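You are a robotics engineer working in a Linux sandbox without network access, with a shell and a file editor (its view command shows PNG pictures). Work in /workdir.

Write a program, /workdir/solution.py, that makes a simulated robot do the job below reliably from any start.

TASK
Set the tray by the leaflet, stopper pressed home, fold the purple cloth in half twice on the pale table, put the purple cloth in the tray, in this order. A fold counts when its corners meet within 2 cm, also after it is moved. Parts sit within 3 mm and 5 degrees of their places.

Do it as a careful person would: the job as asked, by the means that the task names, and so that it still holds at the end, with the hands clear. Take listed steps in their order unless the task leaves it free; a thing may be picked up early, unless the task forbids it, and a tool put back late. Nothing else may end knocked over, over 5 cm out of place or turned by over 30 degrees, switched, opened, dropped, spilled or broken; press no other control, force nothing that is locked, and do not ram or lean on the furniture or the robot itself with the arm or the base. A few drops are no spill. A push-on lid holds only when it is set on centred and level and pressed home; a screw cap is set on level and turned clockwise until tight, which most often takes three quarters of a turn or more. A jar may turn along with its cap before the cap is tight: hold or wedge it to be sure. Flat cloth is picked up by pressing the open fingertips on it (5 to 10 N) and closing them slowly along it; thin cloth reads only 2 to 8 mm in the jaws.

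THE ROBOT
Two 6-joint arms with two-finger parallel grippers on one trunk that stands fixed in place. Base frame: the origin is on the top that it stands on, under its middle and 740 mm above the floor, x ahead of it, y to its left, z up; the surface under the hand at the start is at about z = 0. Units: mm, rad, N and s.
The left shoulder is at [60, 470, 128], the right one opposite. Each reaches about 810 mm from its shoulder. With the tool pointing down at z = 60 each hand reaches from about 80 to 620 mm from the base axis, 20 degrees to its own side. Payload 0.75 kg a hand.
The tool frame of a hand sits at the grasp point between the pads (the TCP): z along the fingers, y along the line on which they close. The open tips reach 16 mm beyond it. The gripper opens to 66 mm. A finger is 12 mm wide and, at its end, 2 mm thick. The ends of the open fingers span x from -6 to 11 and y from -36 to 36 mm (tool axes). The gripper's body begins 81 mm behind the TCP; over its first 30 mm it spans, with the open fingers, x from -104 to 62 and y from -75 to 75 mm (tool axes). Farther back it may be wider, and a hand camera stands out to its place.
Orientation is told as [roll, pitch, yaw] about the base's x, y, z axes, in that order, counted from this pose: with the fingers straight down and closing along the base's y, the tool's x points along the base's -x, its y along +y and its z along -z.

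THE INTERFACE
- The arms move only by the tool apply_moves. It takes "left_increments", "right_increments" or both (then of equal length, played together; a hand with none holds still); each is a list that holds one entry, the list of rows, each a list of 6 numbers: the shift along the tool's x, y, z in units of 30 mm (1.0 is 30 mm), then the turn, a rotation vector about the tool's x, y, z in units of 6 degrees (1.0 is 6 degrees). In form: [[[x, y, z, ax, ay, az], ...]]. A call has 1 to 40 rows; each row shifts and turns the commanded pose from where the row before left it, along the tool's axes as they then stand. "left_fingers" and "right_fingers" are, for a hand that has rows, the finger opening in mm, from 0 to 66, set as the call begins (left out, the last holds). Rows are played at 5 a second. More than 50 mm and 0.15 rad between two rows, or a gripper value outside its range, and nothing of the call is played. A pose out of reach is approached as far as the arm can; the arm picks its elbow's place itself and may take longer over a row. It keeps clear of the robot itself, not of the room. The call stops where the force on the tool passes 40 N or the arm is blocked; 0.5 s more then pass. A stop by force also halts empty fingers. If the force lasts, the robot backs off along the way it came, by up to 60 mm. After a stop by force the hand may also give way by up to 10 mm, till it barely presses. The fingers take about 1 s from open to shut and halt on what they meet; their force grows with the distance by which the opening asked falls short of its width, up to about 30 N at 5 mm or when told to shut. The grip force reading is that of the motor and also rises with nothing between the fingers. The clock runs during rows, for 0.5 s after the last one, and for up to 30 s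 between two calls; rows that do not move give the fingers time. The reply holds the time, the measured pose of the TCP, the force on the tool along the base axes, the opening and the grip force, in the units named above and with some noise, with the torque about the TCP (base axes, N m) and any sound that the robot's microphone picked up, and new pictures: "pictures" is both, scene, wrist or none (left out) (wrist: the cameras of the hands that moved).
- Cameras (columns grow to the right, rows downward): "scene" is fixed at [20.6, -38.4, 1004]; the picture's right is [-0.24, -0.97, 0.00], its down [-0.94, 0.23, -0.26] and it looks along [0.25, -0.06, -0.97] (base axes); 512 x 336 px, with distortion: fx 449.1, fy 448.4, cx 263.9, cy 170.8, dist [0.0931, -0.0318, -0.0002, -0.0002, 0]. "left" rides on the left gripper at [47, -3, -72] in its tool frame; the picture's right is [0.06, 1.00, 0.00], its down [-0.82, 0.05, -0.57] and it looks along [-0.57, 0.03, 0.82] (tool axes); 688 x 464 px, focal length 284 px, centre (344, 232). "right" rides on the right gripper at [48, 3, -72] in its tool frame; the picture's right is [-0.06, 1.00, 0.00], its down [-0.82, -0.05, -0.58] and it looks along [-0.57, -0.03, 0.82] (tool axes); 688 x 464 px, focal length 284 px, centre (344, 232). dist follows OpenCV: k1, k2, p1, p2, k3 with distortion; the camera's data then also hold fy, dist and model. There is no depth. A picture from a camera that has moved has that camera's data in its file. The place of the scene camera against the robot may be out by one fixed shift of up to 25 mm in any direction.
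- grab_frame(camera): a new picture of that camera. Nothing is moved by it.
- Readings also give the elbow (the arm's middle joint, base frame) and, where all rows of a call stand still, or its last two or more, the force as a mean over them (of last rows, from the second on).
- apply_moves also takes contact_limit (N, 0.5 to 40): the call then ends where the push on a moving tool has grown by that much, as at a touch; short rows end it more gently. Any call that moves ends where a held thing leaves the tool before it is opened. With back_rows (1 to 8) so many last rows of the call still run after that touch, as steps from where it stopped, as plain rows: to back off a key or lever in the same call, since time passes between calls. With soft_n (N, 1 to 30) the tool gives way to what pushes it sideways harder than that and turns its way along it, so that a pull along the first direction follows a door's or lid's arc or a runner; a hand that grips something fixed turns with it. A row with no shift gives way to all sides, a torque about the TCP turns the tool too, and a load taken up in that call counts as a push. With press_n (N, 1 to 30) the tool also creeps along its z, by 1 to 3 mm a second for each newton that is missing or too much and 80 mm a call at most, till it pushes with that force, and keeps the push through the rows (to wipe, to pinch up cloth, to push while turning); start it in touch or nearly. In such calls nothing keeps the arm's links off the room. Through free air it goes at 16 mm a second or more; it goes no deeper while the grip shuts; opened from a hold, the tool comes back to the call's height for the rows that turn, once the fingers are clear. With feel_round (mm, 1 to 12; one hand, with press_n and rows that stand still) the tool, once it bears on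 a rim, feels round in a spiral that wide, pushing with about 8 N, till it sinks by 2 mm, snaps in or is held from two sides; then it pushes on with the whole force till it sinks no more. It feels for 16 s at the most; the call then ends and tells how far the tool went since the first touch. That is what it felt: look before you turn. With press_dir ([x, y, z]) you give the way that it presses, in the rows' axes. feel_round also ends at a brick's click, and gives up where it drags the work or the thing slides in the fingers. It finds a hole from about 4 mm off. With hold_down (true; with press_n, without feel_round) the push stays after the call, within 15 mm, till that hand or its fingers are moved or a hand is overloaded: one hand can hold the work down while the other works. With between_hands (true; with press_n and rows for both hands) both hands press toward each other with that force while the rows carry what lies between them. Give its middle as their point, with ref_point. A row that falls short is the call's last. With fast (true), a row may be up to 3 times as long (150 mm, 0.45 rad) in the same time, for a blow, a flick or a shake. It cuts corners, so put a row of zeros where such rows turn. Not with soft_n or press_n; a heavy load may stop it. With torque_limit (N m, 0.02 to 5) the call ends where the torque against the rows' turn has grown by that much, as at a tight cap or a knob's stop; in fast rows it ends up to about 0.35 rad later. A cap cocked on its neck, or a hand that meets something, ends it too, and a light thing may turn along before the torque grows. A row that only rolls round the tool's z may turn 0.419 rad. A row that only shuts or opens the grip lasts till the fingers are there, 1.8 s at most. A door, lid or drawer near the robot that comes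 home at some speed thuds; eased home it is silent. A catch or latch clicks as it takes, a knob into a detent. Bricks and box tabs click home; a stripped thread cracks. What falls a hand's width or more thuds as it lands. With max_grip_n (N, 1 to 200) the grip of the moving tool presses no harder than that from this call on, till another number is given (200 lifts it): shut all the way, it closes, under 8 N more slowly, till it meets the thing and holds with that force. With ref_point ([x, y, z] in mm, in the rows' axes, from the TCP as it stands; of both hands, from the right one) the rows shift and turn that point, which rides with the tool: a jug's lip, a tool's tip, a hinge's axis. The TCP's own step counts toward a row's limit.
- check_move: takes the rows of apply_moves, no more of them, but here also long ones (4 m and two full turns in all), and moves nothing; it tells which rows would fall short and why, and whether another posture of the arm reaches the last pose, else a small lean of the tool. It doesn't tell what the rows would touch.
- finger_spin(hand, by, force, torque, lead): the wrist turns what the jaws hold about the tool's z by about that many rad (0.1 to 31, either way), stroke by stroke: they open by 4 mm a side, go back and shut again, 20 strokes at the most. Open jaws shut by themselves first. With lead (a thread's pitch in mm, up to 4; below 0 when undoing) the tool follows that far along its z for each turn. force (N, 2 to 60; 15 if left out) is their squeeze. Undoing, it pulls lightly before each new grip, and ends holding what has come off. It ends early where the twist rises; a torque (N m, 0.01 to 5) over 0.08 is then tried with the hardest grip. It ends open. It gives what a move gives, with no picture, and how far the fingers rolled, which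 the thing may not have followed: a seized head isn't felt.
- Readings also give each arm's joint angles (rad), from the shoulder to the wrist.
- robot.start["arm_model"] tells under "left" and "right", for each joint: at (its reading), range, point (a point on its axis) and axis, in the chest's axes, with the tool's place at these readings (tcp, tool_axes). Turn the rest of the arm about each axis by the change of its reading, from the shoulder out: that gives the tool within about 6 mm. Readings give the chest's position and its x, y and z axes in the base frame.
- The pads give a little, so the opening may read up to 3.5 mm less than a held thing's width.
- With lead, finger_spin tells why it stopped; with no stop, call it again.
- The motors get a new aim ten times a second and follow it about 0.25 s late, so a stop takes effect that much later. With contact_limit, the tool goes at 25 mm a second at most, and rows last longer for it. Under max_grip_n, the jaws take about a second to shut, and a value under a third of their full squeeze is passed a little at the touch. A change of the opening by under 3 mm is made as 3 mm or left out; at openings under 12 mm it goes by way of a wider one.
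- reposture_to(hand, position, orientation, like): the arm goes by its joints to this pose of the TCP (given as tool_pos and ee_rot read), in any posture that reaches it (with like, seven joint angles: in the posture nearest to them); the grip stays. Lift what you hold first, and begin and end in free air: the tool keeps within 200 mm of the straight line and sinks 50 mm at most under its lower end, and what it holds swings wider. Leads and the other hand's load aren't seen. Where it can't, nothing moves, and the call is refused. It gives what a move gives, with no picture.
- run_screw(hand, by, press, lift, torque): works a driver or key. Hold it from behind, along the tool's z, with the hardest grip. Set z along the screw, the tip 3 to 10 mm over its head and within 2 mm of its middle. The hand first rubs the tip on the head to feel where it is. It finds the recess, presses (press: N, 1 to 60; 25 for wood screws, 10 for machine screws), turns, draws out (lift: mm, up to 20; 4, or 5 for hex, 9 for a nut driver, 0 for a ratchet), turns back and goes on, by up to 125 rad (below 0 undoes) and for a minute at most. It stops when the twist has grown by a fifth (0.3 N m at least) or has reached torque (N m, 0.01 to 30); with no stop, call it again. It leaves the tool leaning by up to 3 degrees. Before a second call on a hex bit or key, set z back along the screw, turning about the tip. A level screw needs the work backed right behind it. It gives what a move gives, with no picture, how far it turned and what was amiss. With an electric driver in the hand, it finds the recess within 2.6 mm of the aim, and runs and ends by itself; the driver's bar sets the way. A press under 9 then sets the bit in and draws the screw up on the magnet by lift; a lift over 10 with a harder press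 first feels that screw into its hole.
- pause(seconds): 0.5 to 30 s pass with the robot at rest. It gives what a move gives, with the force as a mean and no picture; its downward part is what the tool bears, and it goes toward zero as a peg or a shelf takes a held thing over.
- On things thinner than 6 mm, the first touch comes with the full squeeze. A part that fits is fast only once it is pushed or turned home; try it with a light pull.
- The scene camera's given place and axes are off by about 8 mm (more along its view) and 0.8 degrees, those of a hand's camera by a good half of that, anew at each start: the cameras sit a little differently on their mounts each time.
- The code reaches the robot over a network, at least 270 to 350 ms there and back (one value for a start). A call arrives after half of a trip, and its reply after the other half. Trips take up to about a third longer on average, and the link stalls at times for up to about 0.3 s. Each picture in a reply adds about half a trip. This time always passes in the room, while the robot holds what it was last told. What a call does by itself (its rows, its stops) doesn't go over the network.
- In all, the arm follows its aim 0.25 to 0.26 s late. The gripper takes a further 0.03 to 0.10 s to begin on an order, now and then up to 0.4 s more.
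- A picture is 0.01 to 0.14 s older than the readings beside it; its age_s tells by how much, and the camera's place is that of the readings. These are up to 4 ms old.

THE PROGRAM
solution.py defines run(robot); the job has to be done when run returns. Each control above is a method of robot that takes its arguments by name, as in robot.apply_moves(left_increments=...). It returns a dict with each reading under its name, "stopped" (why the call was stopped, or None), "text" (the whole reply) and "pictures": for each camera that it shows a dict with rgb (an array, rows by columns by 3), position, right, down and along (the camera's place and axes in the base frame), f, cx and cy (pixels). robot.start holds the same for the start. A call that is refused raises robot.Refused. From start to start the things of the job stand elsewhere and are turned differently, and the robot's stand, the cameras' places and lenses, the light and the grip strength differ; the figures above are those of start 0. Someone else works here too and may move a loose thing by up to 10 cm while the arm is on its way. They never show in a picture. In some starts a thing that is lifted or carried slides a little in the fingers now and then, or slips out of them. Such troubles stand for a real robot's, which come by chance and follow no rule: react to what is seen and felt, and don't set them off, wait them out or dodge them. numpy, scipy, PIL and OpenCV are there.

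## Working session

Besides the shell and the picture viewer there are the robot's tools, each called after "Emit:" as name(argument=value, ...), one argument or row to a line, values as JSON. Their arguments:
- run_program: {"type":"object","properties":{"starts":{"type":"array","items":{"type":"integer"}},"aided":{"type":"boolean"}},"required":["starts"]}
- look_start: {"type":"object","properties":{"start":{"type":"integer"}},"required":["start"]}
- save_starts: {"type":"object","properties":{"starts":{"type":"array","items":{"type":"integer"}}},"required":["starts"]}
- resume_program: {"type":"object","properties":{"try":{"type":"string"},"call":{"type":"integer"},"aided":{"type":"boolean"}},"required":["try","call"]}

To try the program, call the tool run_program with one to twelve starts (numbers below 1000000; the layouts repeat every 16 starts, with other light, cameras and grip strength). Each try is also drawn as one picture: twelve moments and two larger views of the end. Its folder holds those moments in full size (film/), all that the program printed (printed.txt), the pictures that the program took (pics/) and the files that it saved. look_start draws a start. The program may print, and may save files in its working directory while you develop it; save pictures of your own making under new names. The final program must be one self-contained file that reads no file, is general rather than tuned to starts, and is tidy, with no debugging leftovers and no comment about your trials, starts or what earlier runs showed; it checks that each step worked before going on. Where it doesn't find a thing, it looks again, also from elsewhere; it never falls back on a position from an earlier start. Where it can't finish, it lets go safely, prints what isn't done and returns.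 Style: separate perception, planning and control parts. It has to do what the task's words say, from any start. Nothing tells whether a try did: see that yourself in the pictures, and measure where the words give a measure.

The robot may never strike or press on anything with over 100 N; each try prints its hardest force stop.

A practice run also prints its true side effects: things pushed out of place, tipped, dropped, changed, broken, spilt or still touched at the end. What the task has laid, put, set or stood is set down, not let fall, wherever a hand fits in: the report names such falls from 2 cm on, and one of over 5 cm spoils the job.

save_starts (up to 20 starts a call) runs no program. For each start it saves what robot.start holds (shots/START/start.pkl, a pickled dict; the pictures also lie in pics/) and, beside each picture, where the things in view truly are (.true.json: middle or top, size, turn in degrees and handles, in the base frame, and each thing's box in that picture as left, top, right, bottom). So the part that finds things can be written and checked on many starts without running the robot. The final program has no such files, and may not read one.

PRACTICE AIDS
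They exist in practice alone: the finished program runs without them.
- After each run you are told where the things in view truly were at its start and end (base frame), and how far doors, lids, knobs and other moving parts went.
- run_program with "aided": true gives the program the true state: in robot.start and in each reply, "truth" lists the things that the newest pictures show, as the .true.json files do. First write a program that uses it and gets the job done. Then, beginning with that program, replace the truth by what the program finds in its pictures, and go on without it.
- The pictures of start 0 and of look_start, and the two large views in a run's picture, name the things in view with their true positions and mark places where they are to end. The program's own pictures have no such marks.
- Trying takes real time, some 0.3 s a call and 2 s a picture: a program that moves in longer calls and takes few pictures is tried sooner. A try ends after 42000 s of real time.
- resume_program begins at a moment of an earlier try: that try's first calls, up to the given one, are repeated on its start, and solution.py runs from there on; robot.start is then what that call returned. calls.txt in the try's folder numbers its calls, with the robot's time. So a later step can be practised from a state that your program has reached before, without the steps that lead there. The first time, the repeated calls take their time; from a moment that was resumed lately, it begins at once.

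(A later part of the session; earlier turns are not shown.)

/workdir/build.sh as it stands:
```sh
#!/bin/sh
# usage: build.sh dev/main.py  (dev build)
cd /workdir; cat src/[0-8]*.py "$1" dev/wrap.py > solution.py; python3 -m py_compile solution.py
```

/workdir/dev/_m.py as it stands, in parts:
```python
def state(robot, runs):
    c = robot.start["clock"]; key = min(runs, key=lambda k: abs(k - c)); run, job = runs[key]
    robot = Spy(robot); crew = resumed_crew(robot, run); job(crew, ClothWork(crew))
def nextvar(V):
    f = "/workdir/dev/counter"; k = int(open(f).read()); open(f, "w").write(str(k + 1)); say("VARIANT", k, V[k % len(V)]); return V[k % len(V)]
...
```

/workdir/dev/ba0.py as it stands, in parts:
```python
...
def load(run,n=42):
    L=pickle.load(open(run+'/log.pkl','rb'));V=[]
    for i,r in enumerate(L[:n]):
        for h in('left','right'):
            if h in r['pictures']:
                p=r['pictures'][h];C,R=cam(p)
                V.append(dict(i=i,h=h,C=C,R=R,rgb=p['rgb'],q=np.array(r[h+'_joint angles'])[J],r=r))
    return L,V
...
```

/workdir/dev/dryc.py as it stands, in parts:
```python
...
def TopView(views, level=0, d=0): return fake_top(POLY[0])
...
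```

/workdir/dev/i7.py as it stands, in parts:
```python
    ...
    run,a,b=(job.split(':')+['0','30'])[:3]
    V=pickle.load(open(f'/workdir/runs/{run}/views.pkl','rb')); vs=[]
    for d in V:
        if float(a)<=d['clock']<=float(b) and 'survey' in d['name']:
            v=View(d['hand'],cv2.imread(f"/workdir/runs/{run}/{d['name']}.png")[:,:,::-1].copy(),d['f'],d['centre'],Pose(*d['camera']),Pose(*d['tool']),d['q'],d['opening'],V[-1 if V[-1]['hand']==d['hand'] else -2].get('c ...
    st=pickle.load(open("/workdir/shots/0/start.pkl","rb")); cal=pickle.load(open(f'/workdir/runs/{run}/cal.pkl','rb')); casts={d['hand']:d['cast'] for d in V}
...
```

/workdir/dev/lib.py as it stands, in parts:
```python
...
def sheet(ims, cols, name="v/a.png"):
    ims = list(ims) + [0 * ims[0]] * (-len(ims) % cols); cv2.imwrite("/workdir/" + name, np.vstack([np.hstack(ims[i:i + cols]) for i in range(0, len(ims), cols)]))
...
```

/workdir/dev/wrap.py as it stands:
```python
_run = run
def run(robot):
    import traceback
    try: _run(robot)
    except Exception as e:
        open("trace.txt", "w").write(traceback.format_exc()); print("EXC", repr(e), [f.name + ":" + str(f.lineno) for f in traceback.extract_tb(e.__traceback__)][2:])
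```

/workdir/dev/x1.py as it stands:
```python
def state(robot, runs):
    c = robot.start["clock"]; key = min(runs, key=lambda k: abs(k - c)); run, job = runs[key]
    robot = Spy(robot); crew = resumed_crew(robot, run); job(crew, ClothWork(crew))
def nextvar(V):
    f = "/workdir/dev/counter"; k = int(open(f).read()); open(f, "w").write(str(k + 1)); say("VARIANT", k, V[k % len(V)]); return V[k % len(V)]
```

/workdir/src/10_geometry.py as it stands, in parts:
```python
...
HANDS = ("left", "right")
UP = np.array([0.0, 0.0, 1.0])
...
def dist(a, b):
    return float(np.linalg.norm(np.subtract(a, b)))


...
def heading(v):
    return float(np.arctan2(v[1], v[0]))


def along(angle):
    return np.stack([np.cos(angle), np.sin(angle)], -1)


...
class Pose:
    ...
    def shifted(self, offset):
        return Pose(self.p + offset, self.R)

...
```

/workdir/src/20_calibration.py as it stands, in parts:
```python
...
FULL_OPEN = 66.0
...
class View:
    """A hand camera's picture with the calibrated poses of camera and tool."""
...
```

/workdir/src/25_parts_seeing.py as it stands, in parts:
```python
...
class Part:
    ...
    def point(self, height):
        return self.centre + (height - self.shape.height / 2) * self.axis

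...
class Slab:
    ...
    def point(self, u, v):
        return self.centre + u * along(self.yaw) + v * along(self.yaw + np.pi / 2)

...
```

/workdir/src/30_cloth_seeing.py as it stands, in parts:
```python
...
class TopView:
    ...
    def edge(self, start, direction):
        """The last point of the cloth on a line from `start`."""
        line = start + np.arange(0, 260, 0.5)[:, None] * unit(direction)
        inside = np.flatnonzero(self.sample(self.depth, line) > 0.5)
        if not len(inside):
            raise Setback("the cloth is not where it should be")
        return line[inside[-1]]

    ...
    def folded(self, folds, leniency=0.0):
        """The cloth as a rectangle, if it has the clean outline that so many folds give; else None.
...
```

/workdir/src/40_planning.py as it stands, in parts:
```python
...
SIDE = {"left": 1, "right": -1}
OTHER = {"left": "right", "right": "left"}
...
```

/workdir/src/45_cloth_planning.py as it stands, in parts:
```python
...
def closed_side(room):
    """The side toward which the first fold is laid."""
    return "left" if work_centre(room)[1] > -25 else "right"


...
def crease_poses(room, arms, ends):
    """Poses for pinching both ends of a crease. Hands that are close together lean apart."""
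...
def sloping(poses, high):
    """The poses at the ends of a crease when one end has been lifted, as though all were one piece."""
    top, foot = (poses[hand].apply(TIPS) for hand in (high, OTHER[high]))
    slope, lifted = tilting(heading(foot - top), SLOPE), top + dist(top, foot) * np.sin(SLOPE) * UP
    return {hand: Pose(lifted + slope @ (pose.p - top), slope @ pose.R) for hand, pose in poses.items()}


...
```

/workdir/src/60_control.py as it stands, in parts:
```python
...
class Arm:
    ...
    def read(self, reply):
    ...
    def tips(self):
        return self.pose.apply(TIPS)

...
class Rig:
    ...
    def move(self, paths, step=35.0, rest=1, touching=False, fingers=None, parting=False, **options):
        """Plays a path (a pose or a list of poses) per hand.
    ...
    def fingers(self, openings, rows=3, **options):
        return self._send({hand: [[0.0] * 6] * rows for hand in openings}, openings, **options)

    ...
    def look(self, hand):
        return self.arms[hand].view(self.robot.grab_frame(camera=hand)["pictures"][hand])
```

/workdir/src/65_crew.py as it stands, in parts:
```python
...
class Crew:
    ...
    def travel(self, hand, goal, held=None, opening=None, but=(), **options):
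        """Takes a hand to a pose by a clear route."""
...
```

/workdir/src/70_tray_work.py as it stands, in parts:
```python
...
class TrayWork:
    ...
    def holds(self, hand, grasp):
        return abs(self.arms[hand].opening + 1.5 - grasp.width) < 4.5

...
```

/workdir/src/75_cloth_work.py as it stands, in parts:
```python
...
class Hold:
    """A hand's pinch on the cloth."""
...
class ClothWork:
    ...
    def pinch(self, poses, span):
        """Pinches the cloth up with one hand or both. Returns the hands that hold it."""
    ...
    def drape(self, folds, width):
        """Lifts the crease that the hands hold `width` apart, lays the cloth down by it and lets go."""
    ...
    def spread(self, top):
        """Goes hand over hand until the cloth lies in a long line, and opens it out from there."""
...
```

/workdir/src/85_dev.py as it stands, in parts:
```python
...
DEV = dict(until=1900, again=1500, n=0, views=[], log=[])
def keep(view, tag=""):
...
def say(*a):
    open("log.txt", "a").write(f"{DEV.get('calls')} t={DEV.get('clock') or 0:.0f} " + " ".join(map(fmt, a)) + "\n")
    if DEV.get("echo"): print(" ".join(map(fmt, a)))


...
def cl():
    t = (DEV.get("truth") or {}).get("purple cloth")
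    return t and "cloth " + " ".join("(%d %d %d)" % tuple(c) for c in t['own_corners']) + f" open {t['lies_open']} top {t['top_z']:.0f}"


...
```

```bash
cd /workdir && for f in runs/056_start{36,39,41,45} runs/059_start75; do echo == $f; grep -h -B1 -A3 "tent [0-9.]* 5[56]" $f/log.txt | cut -c1-130 | grep -v "^--" | awk 'NR%5==1||NR%5==2||NR%5==0'; grep -h "hung 2\|sheet 2" $f/log.txt | cut -c1-150; done
```

```text
== runs/056_start36
379 t=1011 pinch (right) 50 (([1.0 1.5 3.8] 10.7)) 7.9 (2.6) (2.6)
382 t=1016 tent 2.6 56.1 cloth (128 -63 2) (400 -22 2) (404 -22 1) (127 -64 1) open 0.43 top 58
388 t=1023 tent 2.6 9.2 cloth (136 -66 2) (378 -19 2) (386 -20 1) (135 -66 1) open 0.38 top 75
499 t=1363 pinch (right) 50 (([2.1 3.6 3.8] 11.6)) 7.9 (2.6) (2.6)
502 t=1368 tent 2.6 56.1 cloth (399 -21 1) (119 -58 1) (117 -57 1) (398 -22 2) open 0.45 top 57
508 t=1375 tent 2.6 3.6 cloth (389 -24 1) (141 -44 1) (144 -38 1) (378 -19 4) open 0.41 top 71
391 t=1034 hung 2 [125 8.3 159] cloth (103 20 27) (142 39 42) (157 -27 1) (148 -47 1) open 0.09 top 174
398 t=1055 sheet 2 [246 -43] [20.5 3.5] 1.28 0.517 [4.7 29.6 20.0 7.0] [8.1 19.6 16.6 2.6] TRUE pairs 26 43 max 78
511 t=1385 hung 2 [125 6.8 158] cloth (126 10 1) (110 29 29) (114 39 37) (148 30 33) open 0.07 top 169
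518 t=1406 sheet 2 [244 -43] [14.0 5.5] -1 0.619 [8.2 22.2 14.9 5.6] [5.3 10.9 2.4 4.9] TRUE pairs 6 7 max 49
== runs/056_start39
555 t=1533 pinch (left) 50 (([1.6 -2.0 2.1] 9.8)) 8.1 (3.8) (3.1)
558 t=1539 tent 3.1 55.7 cloth (138 12 9) (146 20 10) (413 -3 7) (406 -5 12) open 0.44 top 57
564 t=1546 tent 3.1 2.4 cloth (145 9 8) (153 18 9) (405 1 7) (398 -2 11) open 0.42 top 72
567 t=1557 hung 2 [125 86 155] cloth (106 -49 28) (106 -37 24) (142 -45 19) (151 -47 29) open 0.08 top 170
574 t=1578 sheet 2 [252 24.9] [6.0 2.5] -2.99 0.955 [4.1 3.7 3.7 5.1] [2.0 3.2 2.3 2.1] TRUE pairs 10 11 max 20
607 t=1655 sheet 2 [285 -287] [2.0 3.5] 11.9 0.955 [2.6 2.2 2.1 1.8] [2.4 2.2 2.6 2.1] TRUE pairs 6 7 max 18
== runs/056_start41
411 t=1048 pinch (left) 50 (([1.4 -3.4 1.9] 6.9)) 8.1 (3.5) (3.5)
414 t=1053 tent 3.5 56 cloth (419 5 2) (136 27 1) (134 30 1) (417 6 1) open 0.46 top 60
420 t=1061 tent 3.5 3.2 cloth (417 20 2) (158 11 1) (156 14 1) (415 20 1) open 0.42 top 72
423 t=1071 hung 2 [124 82 154] cloth (156 -43 13) (118 -66 42) (132 -65 34) (143 -35 4) open 0.07 top 174
430 t=1092 sheet 2 [248 19.0] [6.5 17.0] -5.14 0.738 [5.5 3.3 16.3 14.7] [1.7 2.9 9.5 6.4] TRUE pairs 8 11 max 45
== runs/056_start45
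308 t=808 pinch (left) 50 (([-0.2 -1.7 3.4] 9.6)) 7.8 (3) (3)
311 t=813 tent 3 56 cloth (140 -16 4) (140 -12 1) (411 -24 1) (408 -26 1) open 0.42 top 59
317 t=820 tent 3 3 cloth (158 -26 4) (158 -22 1) (390 -31 1) (388 -31 2) open 0.37 top 75
320 t=831 hung 2 [125 57 157] cloth (104 -75 31) (117 -71 24) (133 -78 26) (141 -79 32) open 0.06 top 175
327 t=851 sheet 2 [257 -5.3] [4.5 1.5] 1.86 0.963 [2.6 4.1 3.2 5.7] [1.8 1.8 2.0 2.4] TRUE pairs 4 6 max 14
352 t=908 sheet 2 [245 -8.2] [6.5 2.5] 3.57 0.782 [8.8 3.2 3.0 6.5] [3.2 3.1 5.8 6.7] TRUE pairs 8 9 max 35
386 t=988 sheet 2 [340 -403] [3.0 3.5] 5 0.641 [1.7 3.3 9.9 2.0] [1.7 11.3 9.4 11.5] TRUE pairs 2 9 max 50
== runs/059_start75
321 t=824 pinch (left) 50 (([-0.1 -0.9 3.7] 9)) 7.8 (3.7) (3.1)
324 t=829 tent 3.1 56.1 cloth (133 -6 8) (135 -3 6) (408 -8 1) (404 -7 5) open 0.45 top 55
330 t=836 tent 3.1 3.1 cloth (151 -16 8) (152 -13 6) (386 -16 1) (382 -15 5) open 0.4 top 72
602 t=1611 pinch (left) 50 (([1.6 -1.3 3.9] 10.3)) 7.7 (2.7) (2.7)
605 t=1616 tent 2.7 55.4 cloth (396 -12 2) (392 -12 1) (122 5 1) (123 2 1) open 0.43 top 57
611 t=1624 tent 2.7 2.4 cloth (377 -19 2) (373 -16 1) (145 -11 1) (146 -15 1) open 0.38 top 71
333 t=846 hung 2 [125 67 156] cloth (103 -69 35) (107 -63 34) (130 -72 30) (148 -70 38) open 0.07 top 181
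340 t=867 sheet 2 [258 -0.5] [5.0 1.0] 4.71 0.959 [4.6 4.6 1.8 5.4] [2.1 1.7 1.7 2.2] TRUE pairs 7 10 max 16
370 t=941 sheet 2 [338 -322] [10.5 6.5] -12.3 0.768 [6.2 10.9 9.4 1.1] [2.8 5.6 2.5 3.1] TRUE pairs 6 14 max 34
614 t=1634 hung 2 [124 62 156] cloth (143 -52 37) (121 -44 37) (110 -60 33) (86 -65 47) open 0.09 top 181
621 t=1655 sheet 2 [258 10.1] [5.5 2.5] 4.71 0.787 [13.4 12.7 4.6 6.1] [8.7 2.9 2.9 2.1] TRUE pairs 7 9 max 19
```

```bash
cd /workdir && grep -n "^278 \|^399 " runs/064_start81/log.txt | cut -c1-120; grep -n "^399 " runs/064_start95/log.txt | cut -c1-100; cat > dev/x9.py <<'EOF'
def saved_top(run, clock):
    out = []
    for d in pickle.load(open(f'/workdir/runs/{run}/views.pkl', 'rb')):
        if '_over_' in d['name'] and d['clock'] <= clock + 1: out.append(d)
    return TopView([View(d['hand'], cv2.imread(f"/workdir/runs/{run}/{d['name']}.png")[:, :, ::-1].copy(), d['f'], d['centre'], Pose(*d['camera']), Pose(*d['tool']), d['q'], d['opening'], d['cast']) for d in out[-4:]])

def fold2(run, clock):
    def trial(crew, self):
        V = nextvar(eval(open("/workdir/dev/variants.txt").read())); DEV["echo"] = True; print(V)
        top = saved_top(run, clock); sheet = top.folded(1, 2.0)
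        first = closed_side(self.room); second = OTHER[first]; ends = {}
        for hand, side in SIDE.items():
            outward = along(sheet.yaw + side * np.pi / 2)
            ends[hand] = top.edge(sheet.point(V.get("dx", 0), 0), outward) - (V.get("inset", 8) if hand == first else V.get("inset2", 23)) * outward
        poses = crease_poses(self.room, self.arms, ends); bodies = {hand: heading(ends[OTHER[hand]] - ends[hand]) for hand in HANDS}
        for hand, pose in poses.items():
            self.crew.travel(hand, pose.shifted((0, SIDE[hand] * 110, 90)), opening=FULL_OPEN)
        self.rig.move({hand: pose.shifted(60 * UP) for hand, pose in poses.items()})
        self.pinch({first: poses[first]}, V.get("span", 50))
        keep(self.rig.look(second), "first")
        if V.get("again"):
            self.rig.fingers({first: 30}, rows=2)
            self.pinch({first: poses[first]}, V["again"])
        self.holds[first] = Hold(poses[first].R, bodies[first], 14)
        globals()["SLOPE"] = V.get("slope", 0.35)
        ridge = sloping(poses, first)
        self.rig.move({first: ridge[first], second: ridge[second].shifted(40 * UP)}, step=10)
        for h1, h2, opening in V.get("steps", ((5, 5, 56), (11, 11, 30), (17, 17, 16), (22, 22, 0))):
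            self.rig.move({first: ridge[first].shifted(h1 * UP), second: ridge[second].shifted(h2 * UP)}, step=10 if opening > 50 else 2, fingers={second: opening}, touching=True)
            keep(self.rig.look(second), "tent"); say("tent", self.arms[first].opening, self.arms[second].opening, self.arms[second].tips[2], cl())
        self.rig.fingers({second: 0}, rows=2)
        self.holds[second] = Hold(poses[second].R, bodies[second], 14)
        keep(self.rig.look(first), "two")
        DEV["echo"] = False
        self.drape(2, dist(*ends.values()) - 2)
        keep(self.rig.look(first), "end"); print(spread(), cl())
    return run, trial

def run(robot): state(robot, {775: fold2("064_start81", 775), 1111: fold2("064_start81", 1111)})
EOF
echo '[dict(inset=4), dict(inset=1), dict(inset=4, span=56)]' > dev/variants.txt; echo 0 > dev/counter; cat dev/x1.py dev/x9.py > dev/_m.py; ./build.sh dev/_m.py; grep -n "^ *278\|^ *399" runs/064_start81/calls.txt | cut -c1-100
```

```text
111:278 t=762 overview cloth (419 -54 1) (414 -51 1) (119 -52 1) (127 -58 6) open 0.49 top 18
112:278 t=762 sheet 1 [273 14.9] [7.5 -4.0] 0.43 0.845 [0.3 -0.5 4.9 3.4] [3.8 2.1 2.7 3.9] TRUE pairs 6 11 max 300
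168:399 t=1100 overview cloth (419 -58 1) (418 -54 1) (123 -55 1) (124 -56 3) open 0.49 top 11
169:399 t=1100 sheet 1 [275 15.1] [6.5 -1.0] 0 0.932 [1.5 2.0 4.2 2.7] [2.1 2.4 2.1 3.1] TRUE pairs 2 4 max 296
143:399 t=1016 overview cloth (185 -82 2) (182 -78 2) (182 -90 1) (194 -93 1) open 0.27 top 19
144:399 t=1016 sheet 2 [257 -15.0] [6.5 4.0] 1.58 0.938 [4.2 5.3 3.3 7.7] [2.8 1.9 2.2 2.4] TRUE pai
278:278 762.1 s apply_moves
399:399 1100.3 s apply_moves
```

```bash
cd /workdir && sed -i 's/775/762/g; s/1111/1100/g' dev/x9.py && cat dev/x1.py dev/x9.py > dev/_m.py && ./build.sh dev/_m.py && cat > /tmp/t.py <<'EOF'
exec(open('/workdir/solution.py').read())
import os; os.chdir('/tmp')
for c in (762,1100):
    t=saved_top("064_start81",c); print(t.folded(1,2.0))
EOF
python3 /tmp/t.py
```

```text
Slab(size=(np.float64(297.5), np.float64(141.0), 0), centre=array([273. ,  14.9]), yaw=np.float64(0.0075), support=0.8454600292670745)
Slab(size=(np.float64(296.5), np.float64(144.0), 0), centre=array([274.6,  15.1]), yaw=np.float64(0.0), support=0.9317892920748487)
```

Emit:
resume_program(
  try="064_start81",
  call=278,
  aided=true,
)

```text
start 81: the program ran to its end; ended at 827 s after 27 calls; force stops 0; side effects: none; picture: runs/069_start81/film.png
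truly, at the start (base frame, mm): compress tray middle [357.0, -372.0, 11.0], turned -82.0 degrees; teal flask middle [449.0, 25.0, 36.0], turned 4.0 degrees; dipping bowl middle [330.0, 74.0, 21.0], turned -16.0 degrees; cork stopper middle [321.0, 239.0, 21.0], turned -88.0 degrees; purple cloth middle [376.0, -6.0, 21.0], its own corners [[395.0, 30.0, 1.0], [414.0, -93.0, 1.0], [374.0, 37.0, 5.0], [337.0, 88.0, 49.0]], 23% lying open; pale table top [335.0, -60.0, 0.0], turned -90.0 degrees; tray top [351.0, -327.0, 8.0], turned -82.0 degrees; small board middle [311.0, 238.0, 10.0], turned -88.0 degrees; leaflet middle [615.0, -41.0, 133.0], turned -91.0 degrees; yellow t-shirt middle [323.0, 445.0, 35.0], its own corners (two of the hem, then the upper outer ends) [[262.0, 443.0, 2.0], [320.0, 448.0, 1.0], [357.0, 352.0, 1.0], [280.0, 516.0, 1.0]], the middle of its top edge [407.0, 431.0, 2.0], 19% lying open
truly, at the end (base frame, mm): compress tray middle [359.0, -371.0, 11.0], turned -82.0 degrees; teal flask middle [426.0, -465.0, 44.0], turned -67.0 degrees; cork stopper middle [426.0, -465.0, 81.0], turned 166.0 degrees; purple cloth middle [252.0, -21.0, 5.0], its own corners [[198.0, -99.0, 1.0], [184.0, -85.0, 3.0], [178.0, -88.0, 4.0], [188.0, -94.0, 7.0]], 27% lying open; pale table top [335.0, -60.0, 0.0], turned -90.0 degrees; tray top [353.0, -327.0, 8.0], turned -82.0 degrees; small board middle [310.0, 239.0, 10.0], turned -88.0 degrees; leaflet middle [615.0, -41.0, 133.0], turned -91.0 degrees; yellow t-shirt middle [323.0, 445.0, 35.0], its own corners (two of the hem, then the upper outer ends) [[262.0, 443.0, 2.0], [320.0, 448.0, 1.0], [357.0, 352.0, 1.0], [280.0, 516.0, 1.0]], the middle of its top edge [407.0, 431.0, 2.0], 19% lying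 open
{'inset': 4}
sheet 1 [273 14.9] [7.5 -4.0] 0.43 0.845 [0.3 -0.5 4.9 3.4] [3.8 2.1 2.7 3.9] TRUE pairs 6 11 max 300
pinch (left) 50 (([0.5 -1.8 3.6] 8.8)) 7.8 (3) (2.8)
tent 2.8 56 5.74 cloth (410 -34 1) (406 -33 1) (131 -24 1) (137 -31 6) open 0.44 top 57
tent 2.8 30.1 12.7 cloth (401 -38 1) (398 -36 1) (137 -29 1) (144 -36 6) open 0.42 top 62
tent 2.8 16.1 17.4 cloth (394 -43 1) (393 -38 1) (139 -30 1) (146 -36 6) open 0.41 top 68
tent 2.8 2.5 20.3 cloth (387 -47 1) (388 -41 1) (152 -36 1) (156 -39 7) open 0.39 top 71
TRUE pairs 7 11 max 23 cloth (198 -99 1) (184 -85 3) (178 -88 4) (188 -94 7) open 0.27 top 18
```

Emit:
resume_program(
  try="064_start81",
  call=278,
  aided=true,
)

```text
start 81: the program ran to its end; ended at 827 s after 27 calls; force stops 0; side effects: none; picture: runs/070_start81/film.png
truly, at the start (base frame, mm): compress tray middle [357.0, -372.0, 11.0], turned -82.0 degrees; teal flask middle [449.0, 25.0, 36.0], turned 4.0 degrees; dipping bowl middle [330.0, 74.0, 21.0], turned -16.0 degrees; cork stopper middle [321.0, 239.0, 21.0], turned -88.0 degrees; purple cloth middle [376.0, -6.0, 21.0], its own corners [[395.0, 30.0, 1.0], [414.0, -93.0, 1.0], [374.0, 37.0, 5.0], [337.0, 88.0, 49.0]], 23% lying open; pale table top [335.0, -60.0, 0.0], turned -90.0 degrees; tray top [351.0, -327.0, 8.0], turned -82.0 degrees; small board middle [311.0, 238.0, 10.0], turned -88.0 degrees; leaflet middle [615.0, -41.0, 133.0], turned -91.0 degrees; yellow t-shirt middle [323.0, 445.0, 35.0], its own corners (two of the hem, then the upper outer ends) [[262.0, 443.0, 2.0], [320.0, 448.0, 1.0], [357.0, 352.0, 1.0], [280.0, 516.0, 1.0]], the middle of its top edge [407.0, 431.0, 2.0], 19% lying open
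truly, at the end (base frame, mm): compress tray middle [359.0, -371.0, 11.0], turned -82.0 degrees; teal flask middle [426.0, -465.0, 44.0], turned -67.0 degrees; cork stopper middle [426.0, -465.0, 81.0], turned 166.0 degrees; purple cloth middle [253.0, -22.0, 4.0], its own corners [[201.0, -101.0, 3.0], [183.0, -87.0, 4.0], [181.0, -92.0, 6.0], [190.0, -96.0, 10.0]], 27% lying open; pale table top [335.0, -60.0, 0.0], turned -90.0 degrees; tray top [353.0, -327.0, 8.0], turned -82.0 degrees; small board middle [310.0, 239.0, 10.0], turned -88.0 degrees; leaflet middle [615.0, -41.0, 133.0], turned -91.0 degrees; yellow t-shirt middle [323.0, 445.0, 35.0], its own corners (two of the hem, then the upper outer ends) [[262.0, 443.0, 2.0], [320.0, 448.0, 1.0], [357.0, 352.0, 1.0], [280.0, 516.0, 1.0]], the middle of its top edge [407.0, 431.0, 2.0], 19% lying open
{'inset': 1}
sheet 1 [273 14.9] [7.5 -4.0] 0.43 0.845 [0.3 -0.5 4.9 3.4] [3.8 2.1 2.7 3.9] TRUE pairs 6 11 max 300
pinch (left) 50 (([0.7 -1.6 3.3] 9.3)) 7.8 (3.2) (2.8)
tent 2.8 56 5.96 cloth (409 -37 1) (405 -35 1) (131 -26 1) (138 -32 6) open 0.44 top 57
tent 2.8 30 12 cloth (398 -42 1) (395 -40 1) (140 -33 1) (147 -39 6) open 0.42 top 61
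tent 2.8 15.9 16.3 cloth (395 -44 1) (393 -41 1) (140 -33 1) (147 -39 6) open 0.41 top 65
tent 2.8 2.4 22.4 cloth (386 -48 1) (386 -43 1) (154 -39 1) (158 -43 7) open 0.39 top 72
TRUE pairs 6 11 max 23 cloth (201 -101 3) (183 -87 4) (181 -92 6) (190 -96 10) open 0.27 top 21
```

```bash
cd /workdir && cat > dev/j3.py <<'EOF'
import sys, glob, cv2, numpy as np, re
rows=[]
for run in sys.argv[1].split(','):
    fs=sorted(glob.glob(f'/workdir/runs/{run}_*/d*.png'))
    t=[f for f in fs if '_tent_' in f]; two=[f for f in fs if '_two_' in f]
    c=lambda g: cv2.imread(g)[0:300,220:470]
    r=np.hstack([c(g) for g in (t+t[-1:]*4)[:4]+two]); cv2.putText(r,run,(5,15),0,.5,(0,255,255),1); rows.append(r)
cv2.imwrite('/workdir/v/a.png',np.vstack(rows))
EOF
python3 dev/j3.py 069,070
```

```text
(no output)
```

View /workdir/v/a.png

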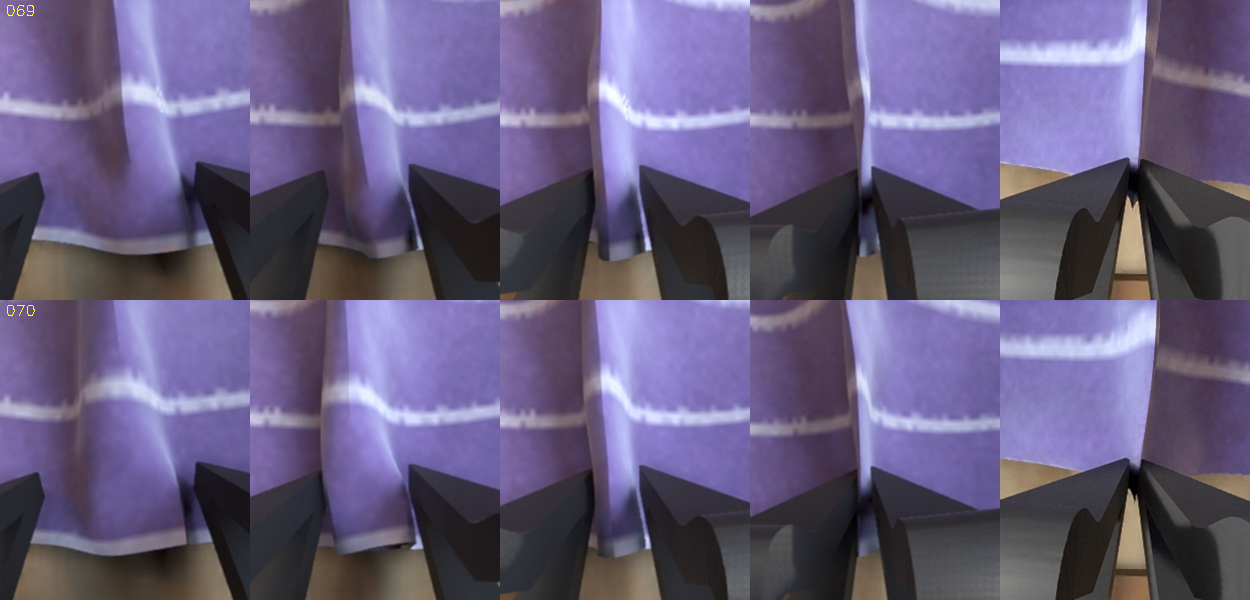

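```bash
cd /workdir && cat > dev/j4.py <<'EOF'
import re,glob,sys,numpy as np
np.set_printoptions(precision=0,suppress=True,linewidth=200)
def C(l): return np.array([[float(v) for v in m] for m in re.findall(r'\((-?\d+) (-?\d+) (-?\d+)\)', l[l.index('cloth'):])])
for d in sorted(sum((glob.glob(f'/workdir/runs/{r}_*') for r in sys.argv[1].split(',')),[])):
    L=open(d+'/log.txt').read().split('\n'); st=None
    for l in L:
        if ' hung 1 ' in l: h=C(l); st='h1'
        elif ' laid 1 ' in l: la=C(l); st='l1'; tips=[float(v) for v in re.search(r'\[(.*?)\]',l).group(1).split()]; side=np.sign(tips[1]-la[:,1].mean())
        elif 'overview' in l and st=='l1':
            c=C(l); o=np.argsort(c[:,0]); near,far=list(o[:2]),list(o[2:])
            # adjacency: corners k,k+1 adjacent; the upper pair are adjacent corners
            cand=[(n,f) for n in near for f in far if (n-f)%4 in (1,3)]
            up=min(cand,key=lambda p: side*(h[p[0],1]+h[p[1],1])); lo=[p for p in cand if p!=up][0]
            print(d[-11:], 'side',int(side),'F1 upper-lower (dx,out,dz): near',(c[up[0]]-c[lo[0]])*(1,-side,1),'far',(c[up[1]]-c[lo[1]])*(1,-side,1), 'laid out', ((la[up[0]]-la[lo[0]])[1]*-side), ((la[up[1]]-la[lo[1]])[1]*-side)); st='f1'
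        elif ' laid 2 ' in l or st=='l2' and ('overview' in l or ' tray ' in l):
            c=C(l); order=[up[1],lo[1],lo[0],up[0]]; m=c[[lo[0],lo[1]]].mean(0); st='l2'
            print('      ',l.split()[2][:4],'bottom..top (dx,out):',*[((c[k]-m)*(1,-side,1))[:2] for k in order])
        elif 'SPREAD' in l: st=None
EOF
python3 dev/j4.py 056,059,064
```

```text
056_start36 side -1 F1 upper-lower (dx,out,dz): near [-2.  2.  1.] far [-4.  0.  1.] laid out 4.0 1.0
       laid bottom..top (dx,out): [16. 68.] [22.  2.] [-22.  -2.] [ 4. 44.]
       over bottom..top (dx,out): [16. 67.] [22.  1.] [-22.  -1.] [ 4. 44.]
056_start36 side -1 F1 upper-lower (dx,out,dz): near [-2.  4.  0.] far [0. 1. 1.] laid out 5.0 0.0
       laid bottom..top (dx,out): [18. 14.] [-14. -15.] [14. 15.] [20. 21.]
       over bottom..top (dx,out): [20. 14.] [-14. -15.] [14. 15.] [20. 21.]
056_start39 side 1 F1 upper-lower (dx,out,dz): near [-8. 12. -3.] far [-7.  2.  4.] laid out 12.0 1.0
       laid bottom..top (dx,out): [6. 8.] [-2.  7.] [ 2. -7.] [2. 3.]
       over bottom..top (dx,out): [8. 7.] [-2.  7.] [ 2. -7.] [2. 3.]
       tray bottom..top (dx,out): [-6.  5.] [-6. -1.] [6. 1.] [-4.  4.]
056_start41 side 1 F1 upper-lower (dx,out,dz): near [2. 3. 0.] far [2. 1. 1.] laid out 3.0 1.0
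       laid bottom..top (dx,out): [-5. -6.] [-12. -16.] [12. 16.] [19. 18.]
       over bottom..top (dx,out): [-5. -7.] [-12. -15.] [12. 15.] [19. 18.]
056_start45 side 1 F1 upper-lower (dx,out,dz): near [-3.  6.  2.] far [-1.  2.  0.] laid out 6.0 2.0
       laid bottom..top (dx,out): [8. 6.] [2. 4.] [-2. -4.] [2. 2.]
       over bottom..top (dx,out): [10.  6.] [2. 4.] [-2. -4.] [2. 2.]
       over bottom..top (dx,out): [10.  5.] [2. 4.] [-2. -4.] [30. 11.]
       tray bottom..top (dx,out): [-4.  4.] [-4.  2.] [ 4. -2.] [-16.  44.]
059_start46 side 1 F1 upper-lower (dx,out,dz): near [7. 5. 0.] far [ 4. -0.  0.] laid out 4.0 -0.0
059_start75 side 1 F1 upper-lower (dx,out,dz): near [-3.  4.  3.] far [-3. -1.  4.] laid out 4.0 -1.0
       laid bottom..top (dx,out): [10.  5.] [0. 5.] [ 0. -5.] [3. 1.]
       over bottom..top (dx,out): [10.  5.] [0. 5.] [-0. -5.] [4. 1.]
       tray bottom..top (dx,out): [-7.  4.] [-5. -2.] [5. 2.] [-24.  18.]
059_start75 side 1 F1 upper-lower (dx,out,dz): near [6. 9. 0.] far [4. 1. 2.] laid out 12.0 -0.0
       laid bottom..top (dx,out): [ 6. -2.] [ 4. -6.] [-4.  6.] [ 4. 12.]
       over bottom..top (dx,out): [ 6. -0.] [ 4. -6.] [-4.  6.] [ 3. 12.]
064_start81 side 1 F1 upper-lower (dx,out,dz): near [8. 6. 5.] far [5. 3. 0.] laid out 5.0 3.0
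       laid bottom..top (dx,out): [24. 21.] [15.  8.] [-15.  -8.] [18. 13.]
       over bottom..top (dx,out): [25. 20.] [15.  8.] [-15.  -8.] [18. 12.]
064_start81 side 1 F1 upper-lower (dx,out,dz): near [1. 1. 2.] far [1. 4. 0.] laid out 1.0 3.0
       laid bottom..top (dx,out): [16. 12.] [12.  6.] [-12.  -6.] [15. 10.]
       over bottom..top (dx,out): [16. 13.] [12.  6.] [-12.  -6.] [14.  9.]
064_start90 side 1 F1 upper-lower (dx,out,dz): near [6. 1. 1.] far [1. 1. 0.] laid out 1.0 1.0
       laid bottom..top (dx,out): [12.  4.] [-0. -3.] [0. 3.] [10. -4.]
       over bottom..top (dx,out): [12.  4.] [-0. -3.] [0. 3.] [ 8. -5.]
       tray bottom..top (dx,out): [-4. 10.] [ 2. -1.] [-2.  1.] [8. 8.]
064_start90 side 1 F1 upper-lower (dx,out,dz): near [-3. 10.  6.] far [-4.  2.  0.] laid out 9.0 1.0
       laid bottom..top (dx,out): [8. 6.] [-2.  6.] [ 2. -6.] [ 8. 12.]
       over bottom..top (dx,out): [8. 7.] [-3.  5.] [ 3. -5.] [ 7. 13.]
       tray bottom..top (dx,out): [-8.  6.] [-6. -2.] [6. 2.] [-10.   6.]
064_start92 side -1 F1 upper-lower (dx,out,dz): near [4. 5. 6.] far [6. 4. 3.] laid out 10.0 3.0
       laid bottom..top (dx,out): [10.  7.] [ 2. -3.] [-2.  3.] [6. 6.]
       over bottom..top (dx,out): [10.  7.] [ 2. -3.] [-2.  3.] [6. 6.]
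       tray bottom..top (dx,out): [ 8. -5.] [-2. -1.] [2. 1.] [ 8. -5.]
064_start92 side -1 F1 upper-lower (dx,out,dz): near [ 5. 13. 10.] far [-4.  7.  4.] laid out 20.0 6.0
064_start92 side -1 F1 upper-lower (dx,out,dz): near [ 8.  7. -6.] far [6. 2. 6.] laid out 7.0 3.0
       laid bottom..top (dx,out): [30. 13.] [16.  9.] [-16.  -9.] [12.  9.]
       over bottom..top (dx,out): [28. 14.] [16.  9.] [-16.  -9.] [12.  9.]
064_start95 side 1 F1 upper-lower (dx,out,dz): near [-5.  3.  0.] far [-3. -1.  5.] laid out 3.0 -1.0
       laid bottom..top (dx,out): [12.  8.] [0. 6.] [-0. -6.] [ 4. -3.]
       over bottom..top (dx,out): [12.  9.] [0. 6.] [ 0. -6.] [ 3. -2.]
       over bottom..top (dx,out): [12.  8.] [0. 6.] [ 0. -6.] [ 6. -2.]
       over bottom..top (dx,out): [12.  8.] [0. 6.] [-0. -6.] [ 6. -2.]
       over bottom..top (dx,out): [12.  8.] [0. 6.] [-0. -6.] [ 6. -2.]
```

```bash
cd /workdir && echo '[dict(inset=4, dx=-4), dict(inset=4, steps=((14, 14, 60), (20, 20, 30), (24, 26, 16), (26, 30, 0))), dict(inset=4, span=40)]' > dev/variants.txt; echo 0 > dev/counter; grep -h "sheet 1" runs/05[69]_*/log.txt runs/064*/log.txt -B1 | grep -v "^--" | python3 -c "
import sys,re,numpy as np
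L=sys.stdin.read().split('\n')
for a,b in zip(L[::2],L[1::2]):
    c=np.array([[float(v) for v in m] for m in re.findall(r'\((-?\d+) (-?\d+) (-?\d+)\)', a)]); x=float(re.search(r'\[(\S+)',b).group(1)); print(round(x-c[:,0].mean(),1),end=' ')
"
```

```text
12.0 13.0 2.2 -3.5 3.0 -5.2 6.0 9.5 3.2 4.0 4.2 3.8 -3.0 1.2 -3.5 1.5 
```

Emit:
resume_program(
  try="064_start81",
  call=278,
  aided=true,
)

```text
start 81: the program ran to its end; ended at 827 s after 27 calls; force stops 0; side effects: none; picture: runs/071_start81/film.png
truly, at the start (base frame, mm): compress tray middle [357.0, -372.0, 11.0], turned -82.0 degrees; teal flask middle [449.0, 25.0, 36.0], turned 4.0 degrees; dipping bowl middle [330.0, 74.0, 21.0], turned -16.0 degrees; cork stopper middle [321.0, 239.0, 21.0], turned -88.0 degrees; purple cloth middle [376.0, -6.0, 21.0], its own corners [[395.0, 30.0, 1.0], [414.0, -93.0, 1.0], [374.0, 37.0, 5.0], [337.0, 88.0, 49.0]], 23% lying open; pale table top [335.0, -60.0, 0.0], turned -90.0 degrees; tray top [351.0, -327.0, 8.0], turned -82.0 degrees; small board middle [311.0, 238.0, 10.0], turned -88.0 degrees; leaflet middle [615.0, -41.0, 133.0], turned -91.0 degrees; yellow t-shirt middle [323.0, 445.0, 35.0], its own corners (two of the hem, then the upper outer ends) [[262.0, 443.0, 2.0], [320.0, 448.0, 1.0], [357.0, 352.0, 1.0], [280.0, 516.0, 1.0]], the middle of its top edge [407.0, 431.0, 2.0], 19% lying open
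truly, at the end (base frame, mm): compress tray middle [359.0, -371.0, 11.0], turned -82.0 degrees; teal flask middle [426.0, -465.0, 44.0], turned -67.0 degrees; cork stopper middle [426.0, -465.0, 81.0], turned 166.0 degrees; purple cloth middle [251.0, -21.0, 4.0], its own corners [[200.0, -104.0, 1.0], [193.0, -92.0, 10.0], [162.0, -76.0, 1.0], [191.0, -95.0, 13.0]], 28% lying open; pale table top [335.0, -60.0, 0.0], turned -90.0 degrees; tray top [353.0, -327.0, 8.0], turned -82.0 degrees; small board middle [310.0, 239.0, 10.0], turned -88.0 degrees; leaflet middle [615.0, -41.0, 133.0], turned -91.0 degrees; yellow t-shirt middle [323.0, 445.0, 35.0], its own corners (two of the hem, then the upper outer ends) [[262.0, 443.0, 2.0], [320.0, 448.0, 1.0], [357.0, 352.0, 1.0], [280.0, 516.0, 1.0]], the middle of its top edge [407.0, 431.0, 2.0], 19% lying open
{'inset': 4, 'dx': -4}
sheet 1 [273 14.9] [7.5 -4.0] 0.43 0.845 [0.3 -0.5 4.9 3.4] [3.8 2.1 2.7 3.9] TRUE pairs 6 11 max 300
pinch (left) 50 (([1.2 -0.6 3.6] 9.7)) 7.9 (3.9) (3.4)
tent 3.4 56 5.4 cloth (409 -33 1) (405 -32 1) (127 -28 1) (133 -35 6) open 0.45 top 57
tent 3.4 30.1 11.8 cloth (398 -39 1) (396 -35 1) (135 -35 1) (142 -41 6) open 0.43 top 60
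tent 3.4 14.6 14.5 cloth (389 -44 1) (388 -40 1) (135 -35 1) (143 -41 6) open 0.42 top 66
tent 3.4 3.1 20.9 cloth (382 -47 1) (380 -43 1) (139 -35 1) (151 -44 7) open 0.4 top 71
TRUE pairs 5 17 max 47 cloth (200 -104 1) (193 -92 10) (162 -76 1) (191 -95 13) open 0.28 top 24
```

Emit:
resume_program(
  try="064_start81",
  call=278,
  aided=true,
)

```text
start 81: the program ran to its end; ended at 830 s after 26 calls; force stops 0; side effects: none; picture: runs/072_start81/film.png
truly, at the start (base frame, mm): compress tray middle [357.0, -372.0, 11.0], turned -82.0 degrees; teal flask middle [449.0, 25.0, 36.0], turned 4.0 degrees; dipping bowl middle [330.0, 74.0, 21.0], turned -16.0 degrees; cork stopper middle [321.0, 239.0, 21.0], turned -88.0 degrees; purple cloth middle [376.0, -6.0, 21.0], its own corners [[395.0, 30.0, 1.0], [414.0, -93.0, 1.0], [374.0, 37.0, 5.0], [337.0, 88.0, 49.0]], 23% lying open; pale table top [335.0, -60.0, 0.0], turned -90.0 degrees; tray top [351.0, -327.0, 8.0], turned -82.0 degrees; small board middle [311.0, 238.0, 10.0], turned -88.0 degrees; leaflet middle [615.0, -41.0, 133.0], turned -91.0 degrees; yellow t-shirt middle [323.0, 445.0, 35.0], its own corners (two of the hem, then the upper outer ends) [[262.0, 443.0, 2.0], [320.0, 448.0, 1.0], [357.0, 352.0, 1.0], [280.0, 516.0, 1.0]], the middle of its top edge [407.0, 431.0, 2.0], 19% lying open
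truly, at the end (base frame, mm): compress tray middle [359.0, -371.0, 11.0], turned -82.0 degrees; teal flask middle [426.0, -465.0, 44.0], turned -67.0 degrees; cork stopper middle [426.0, -465.0, 81.0], turned 166.0 degrees; purple cloth middle [241.0, 0.0, 6.0], its own corners [[195.0, -98.0, 4.0], [156.0, -18.0, 9.0], [135.0, 13.0, 8.0], [178.0, -78.0, 7.0]], 31% lying open; pale table top [335.0, -60.0, 0.0], turned -90.0 degrees; tray top [353.0, -327.0, 8.0], turned -82.0 degrees; small board middle [310.0, 239.0, 10.0], turned -88.0 degrees; leaflet middle [615.0, -41.0, 133.0], turned -91.0 degrees; yellow t-shirt middle [323.0, 445.0, 35.0], its own corners (two of the hem, then the upper outer ends) [[262.0, 443.0, 2.0], [320.0, 448.0, 1.0], [357.0, 352.0, 1.0], [280.0, 516.0, 1.0]], the middle of its top edge [407.0, 431.0, 2.0], 19% lying open
{'inset': 4, 'steps': ((14, 14, 60), (20, 20, 30), (24, 26, 16), (26, 30, 0))}
sheet 1 [273 14.9] [7.5 -4.0] 0.43 0.845 [0.3 -0.5 4.9 3.4] [3.8 2.1 2.7 3.9] TRUE pairs 6 11 max 300
pinch (left) 50 (([1.4 -2.1 3.7] 12.4)) 8 (3.2) (2.9)
tent 2.9 60 13.8 cloth (407 -32 1) (403 -30 1) (132 -25 1) (138 -31 6) open 0.44 top 65
tent 2.9 30 19.1 cloth (400 -34 1) (397 -31 1) (133 -25 1) (139 -31 6) open 0.42 top 69
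tent 2.9 15.9 21.4 cloth (391 -38 1) (388 -35 1) (134 -24 1) (140 -30 6) open 0.41 top 73
tent 2.9 8.2 29.2 cloth (383 -43 1) (381 -39 1) (136 -23 1) (143 -29 6) open 0.4 top 74
TRUE pairs 26 37 max 126 cloth (195 -98 4) (156 -18 9) (135 13 8) (178 -78 7) open 0.31 top 40
```

Emit:
resume_program(
  try="064_start81",
  call=278,
  aided=true,
)

```text
start 81: the program ran to its end; ended at 827 s after 26 calls; force stops 0; side effects: none; picture: runs/073_start81/film.png
truly, at the start (base frame, mm): compress tray middle [357.0, -372.0, 11.0], turned -82.0 degrees; teal flask middle [449.0, 25.0, 36.0], turned 4.0 degrees; dipping bowl middle [330.0, 74.0, 21.0], turned -16.0 degrees; cork stopper middle [321.0, 239.0, 21.0], turned -88.0 degrees; purple cloth middle [376.0, -6.0, 21.0], its own corners [[395.0, 30.0, 1.0], [414.0, -93.0, 1.0], [374.0, 37.0, 5.0], [337.0, 88.0, 49.0]], 23% lying open; pale table top [335.0, -60.0, 0.0], turned -90.0 degrees; tray top [351.0, -327.0, 8.0], turned -82.0 degrees; small board middle [311.0, 238.0, 10.0], turned -88.0 degrees; leaflet middle [615.0, -41.0, 133.0], turned -91.0 degrees; yellow t-shirt middle [323.0, 445.0, 35.0], its own corners (two of the hem, then the upper outer ends) [[262.0, 443.0, 2.0], [320.0, 448.0, 1.0], [357.0, 352.0, 1.0], [280.0, 516.0, 1.0]], the middle of its top edge [407.0, 431.0, 2.0], 19% lying open
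truly, at the end (base frame, mm): compress tray middle [359.0, -371.0, 11.0], turned -82.0 degrees; teal flask middle [426.0, -465.0, 44.0], turned -67.0 degrees; cork stopper middle [426.0, -465.0, 81.0], turned 166.0 degrees; purple cloth middle [255.0, -23.0, 3.0], its own corners [[204.0, -106.0, 1.0], [202.0, -96.0, 10.0], [185.0, -95.0, 7.0], [193.0, -96.0, 13.0]], 27% lying open; pale table top [335.0, -60.0, 0.0], turned -90.0 degrees; tray top [353.0, -327.0, 8.0], turned -82.0 degrees; small board middle [310.0, 239.0, 10.0], turned -88.0 degrees; leaflet middle [615.0, -41.0, 133.0], turned -91.0 degrees; yellow t-shirt middle [323.0, 445.0, 35.0], its own corners (two of the hem, then the upper outer ends) [[262.0, 443.0, 2.0], [320.0, 448.0, 1.0], [357.0, 352.0, 1.0], [280.0, 516.0, 1.0]], the middle of its top edge [407.0, 431.0, 2.0], 19% lying open
{'inset': 4, 'span': 40}
sheet 1 [273 14.9] [7.5 -4.0] 0.43 0.845 [0.3 -0.5 4.9 3.4] [3.8 2.1 2.7 3.9] TRUE pairs 6 11 max 300
pinch (left) 40 (([1.4 -2.3 3.6] 10.7)) 7.9 (3.7) (3.1)
tent 3.1 56 6.01 cloth (409 -34 1) (405 -33 1) (132 -26 1) (138 -32 6) open 0.44 top 57
tent 3.1 30.5 9.85 cloth (400 -39 1) (398 -35 1) (137 -31 1) (144 -37 6) open 0.43 top 60
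tent 3.1 14.8 16.6 cloth (392 -44 1) (391 -39 1) (139 -31 1) (146 -37 6) open 0.42 top 64
tent 3.1 2.5 22.6 cloth (385 -47 1) (385 -42 1) (152 -38 1) (158 -42 7) open 0.38 top 70
TRUE pairs 9 10 max 23 cloth (204 -106 1) (202 -96 10) (185 -95 7) (193 -96 13) open 0.27 top 15
```

```bash
cd /workdir && python3 dev/j3.py 071,072,073
```

```text
(no output)
```

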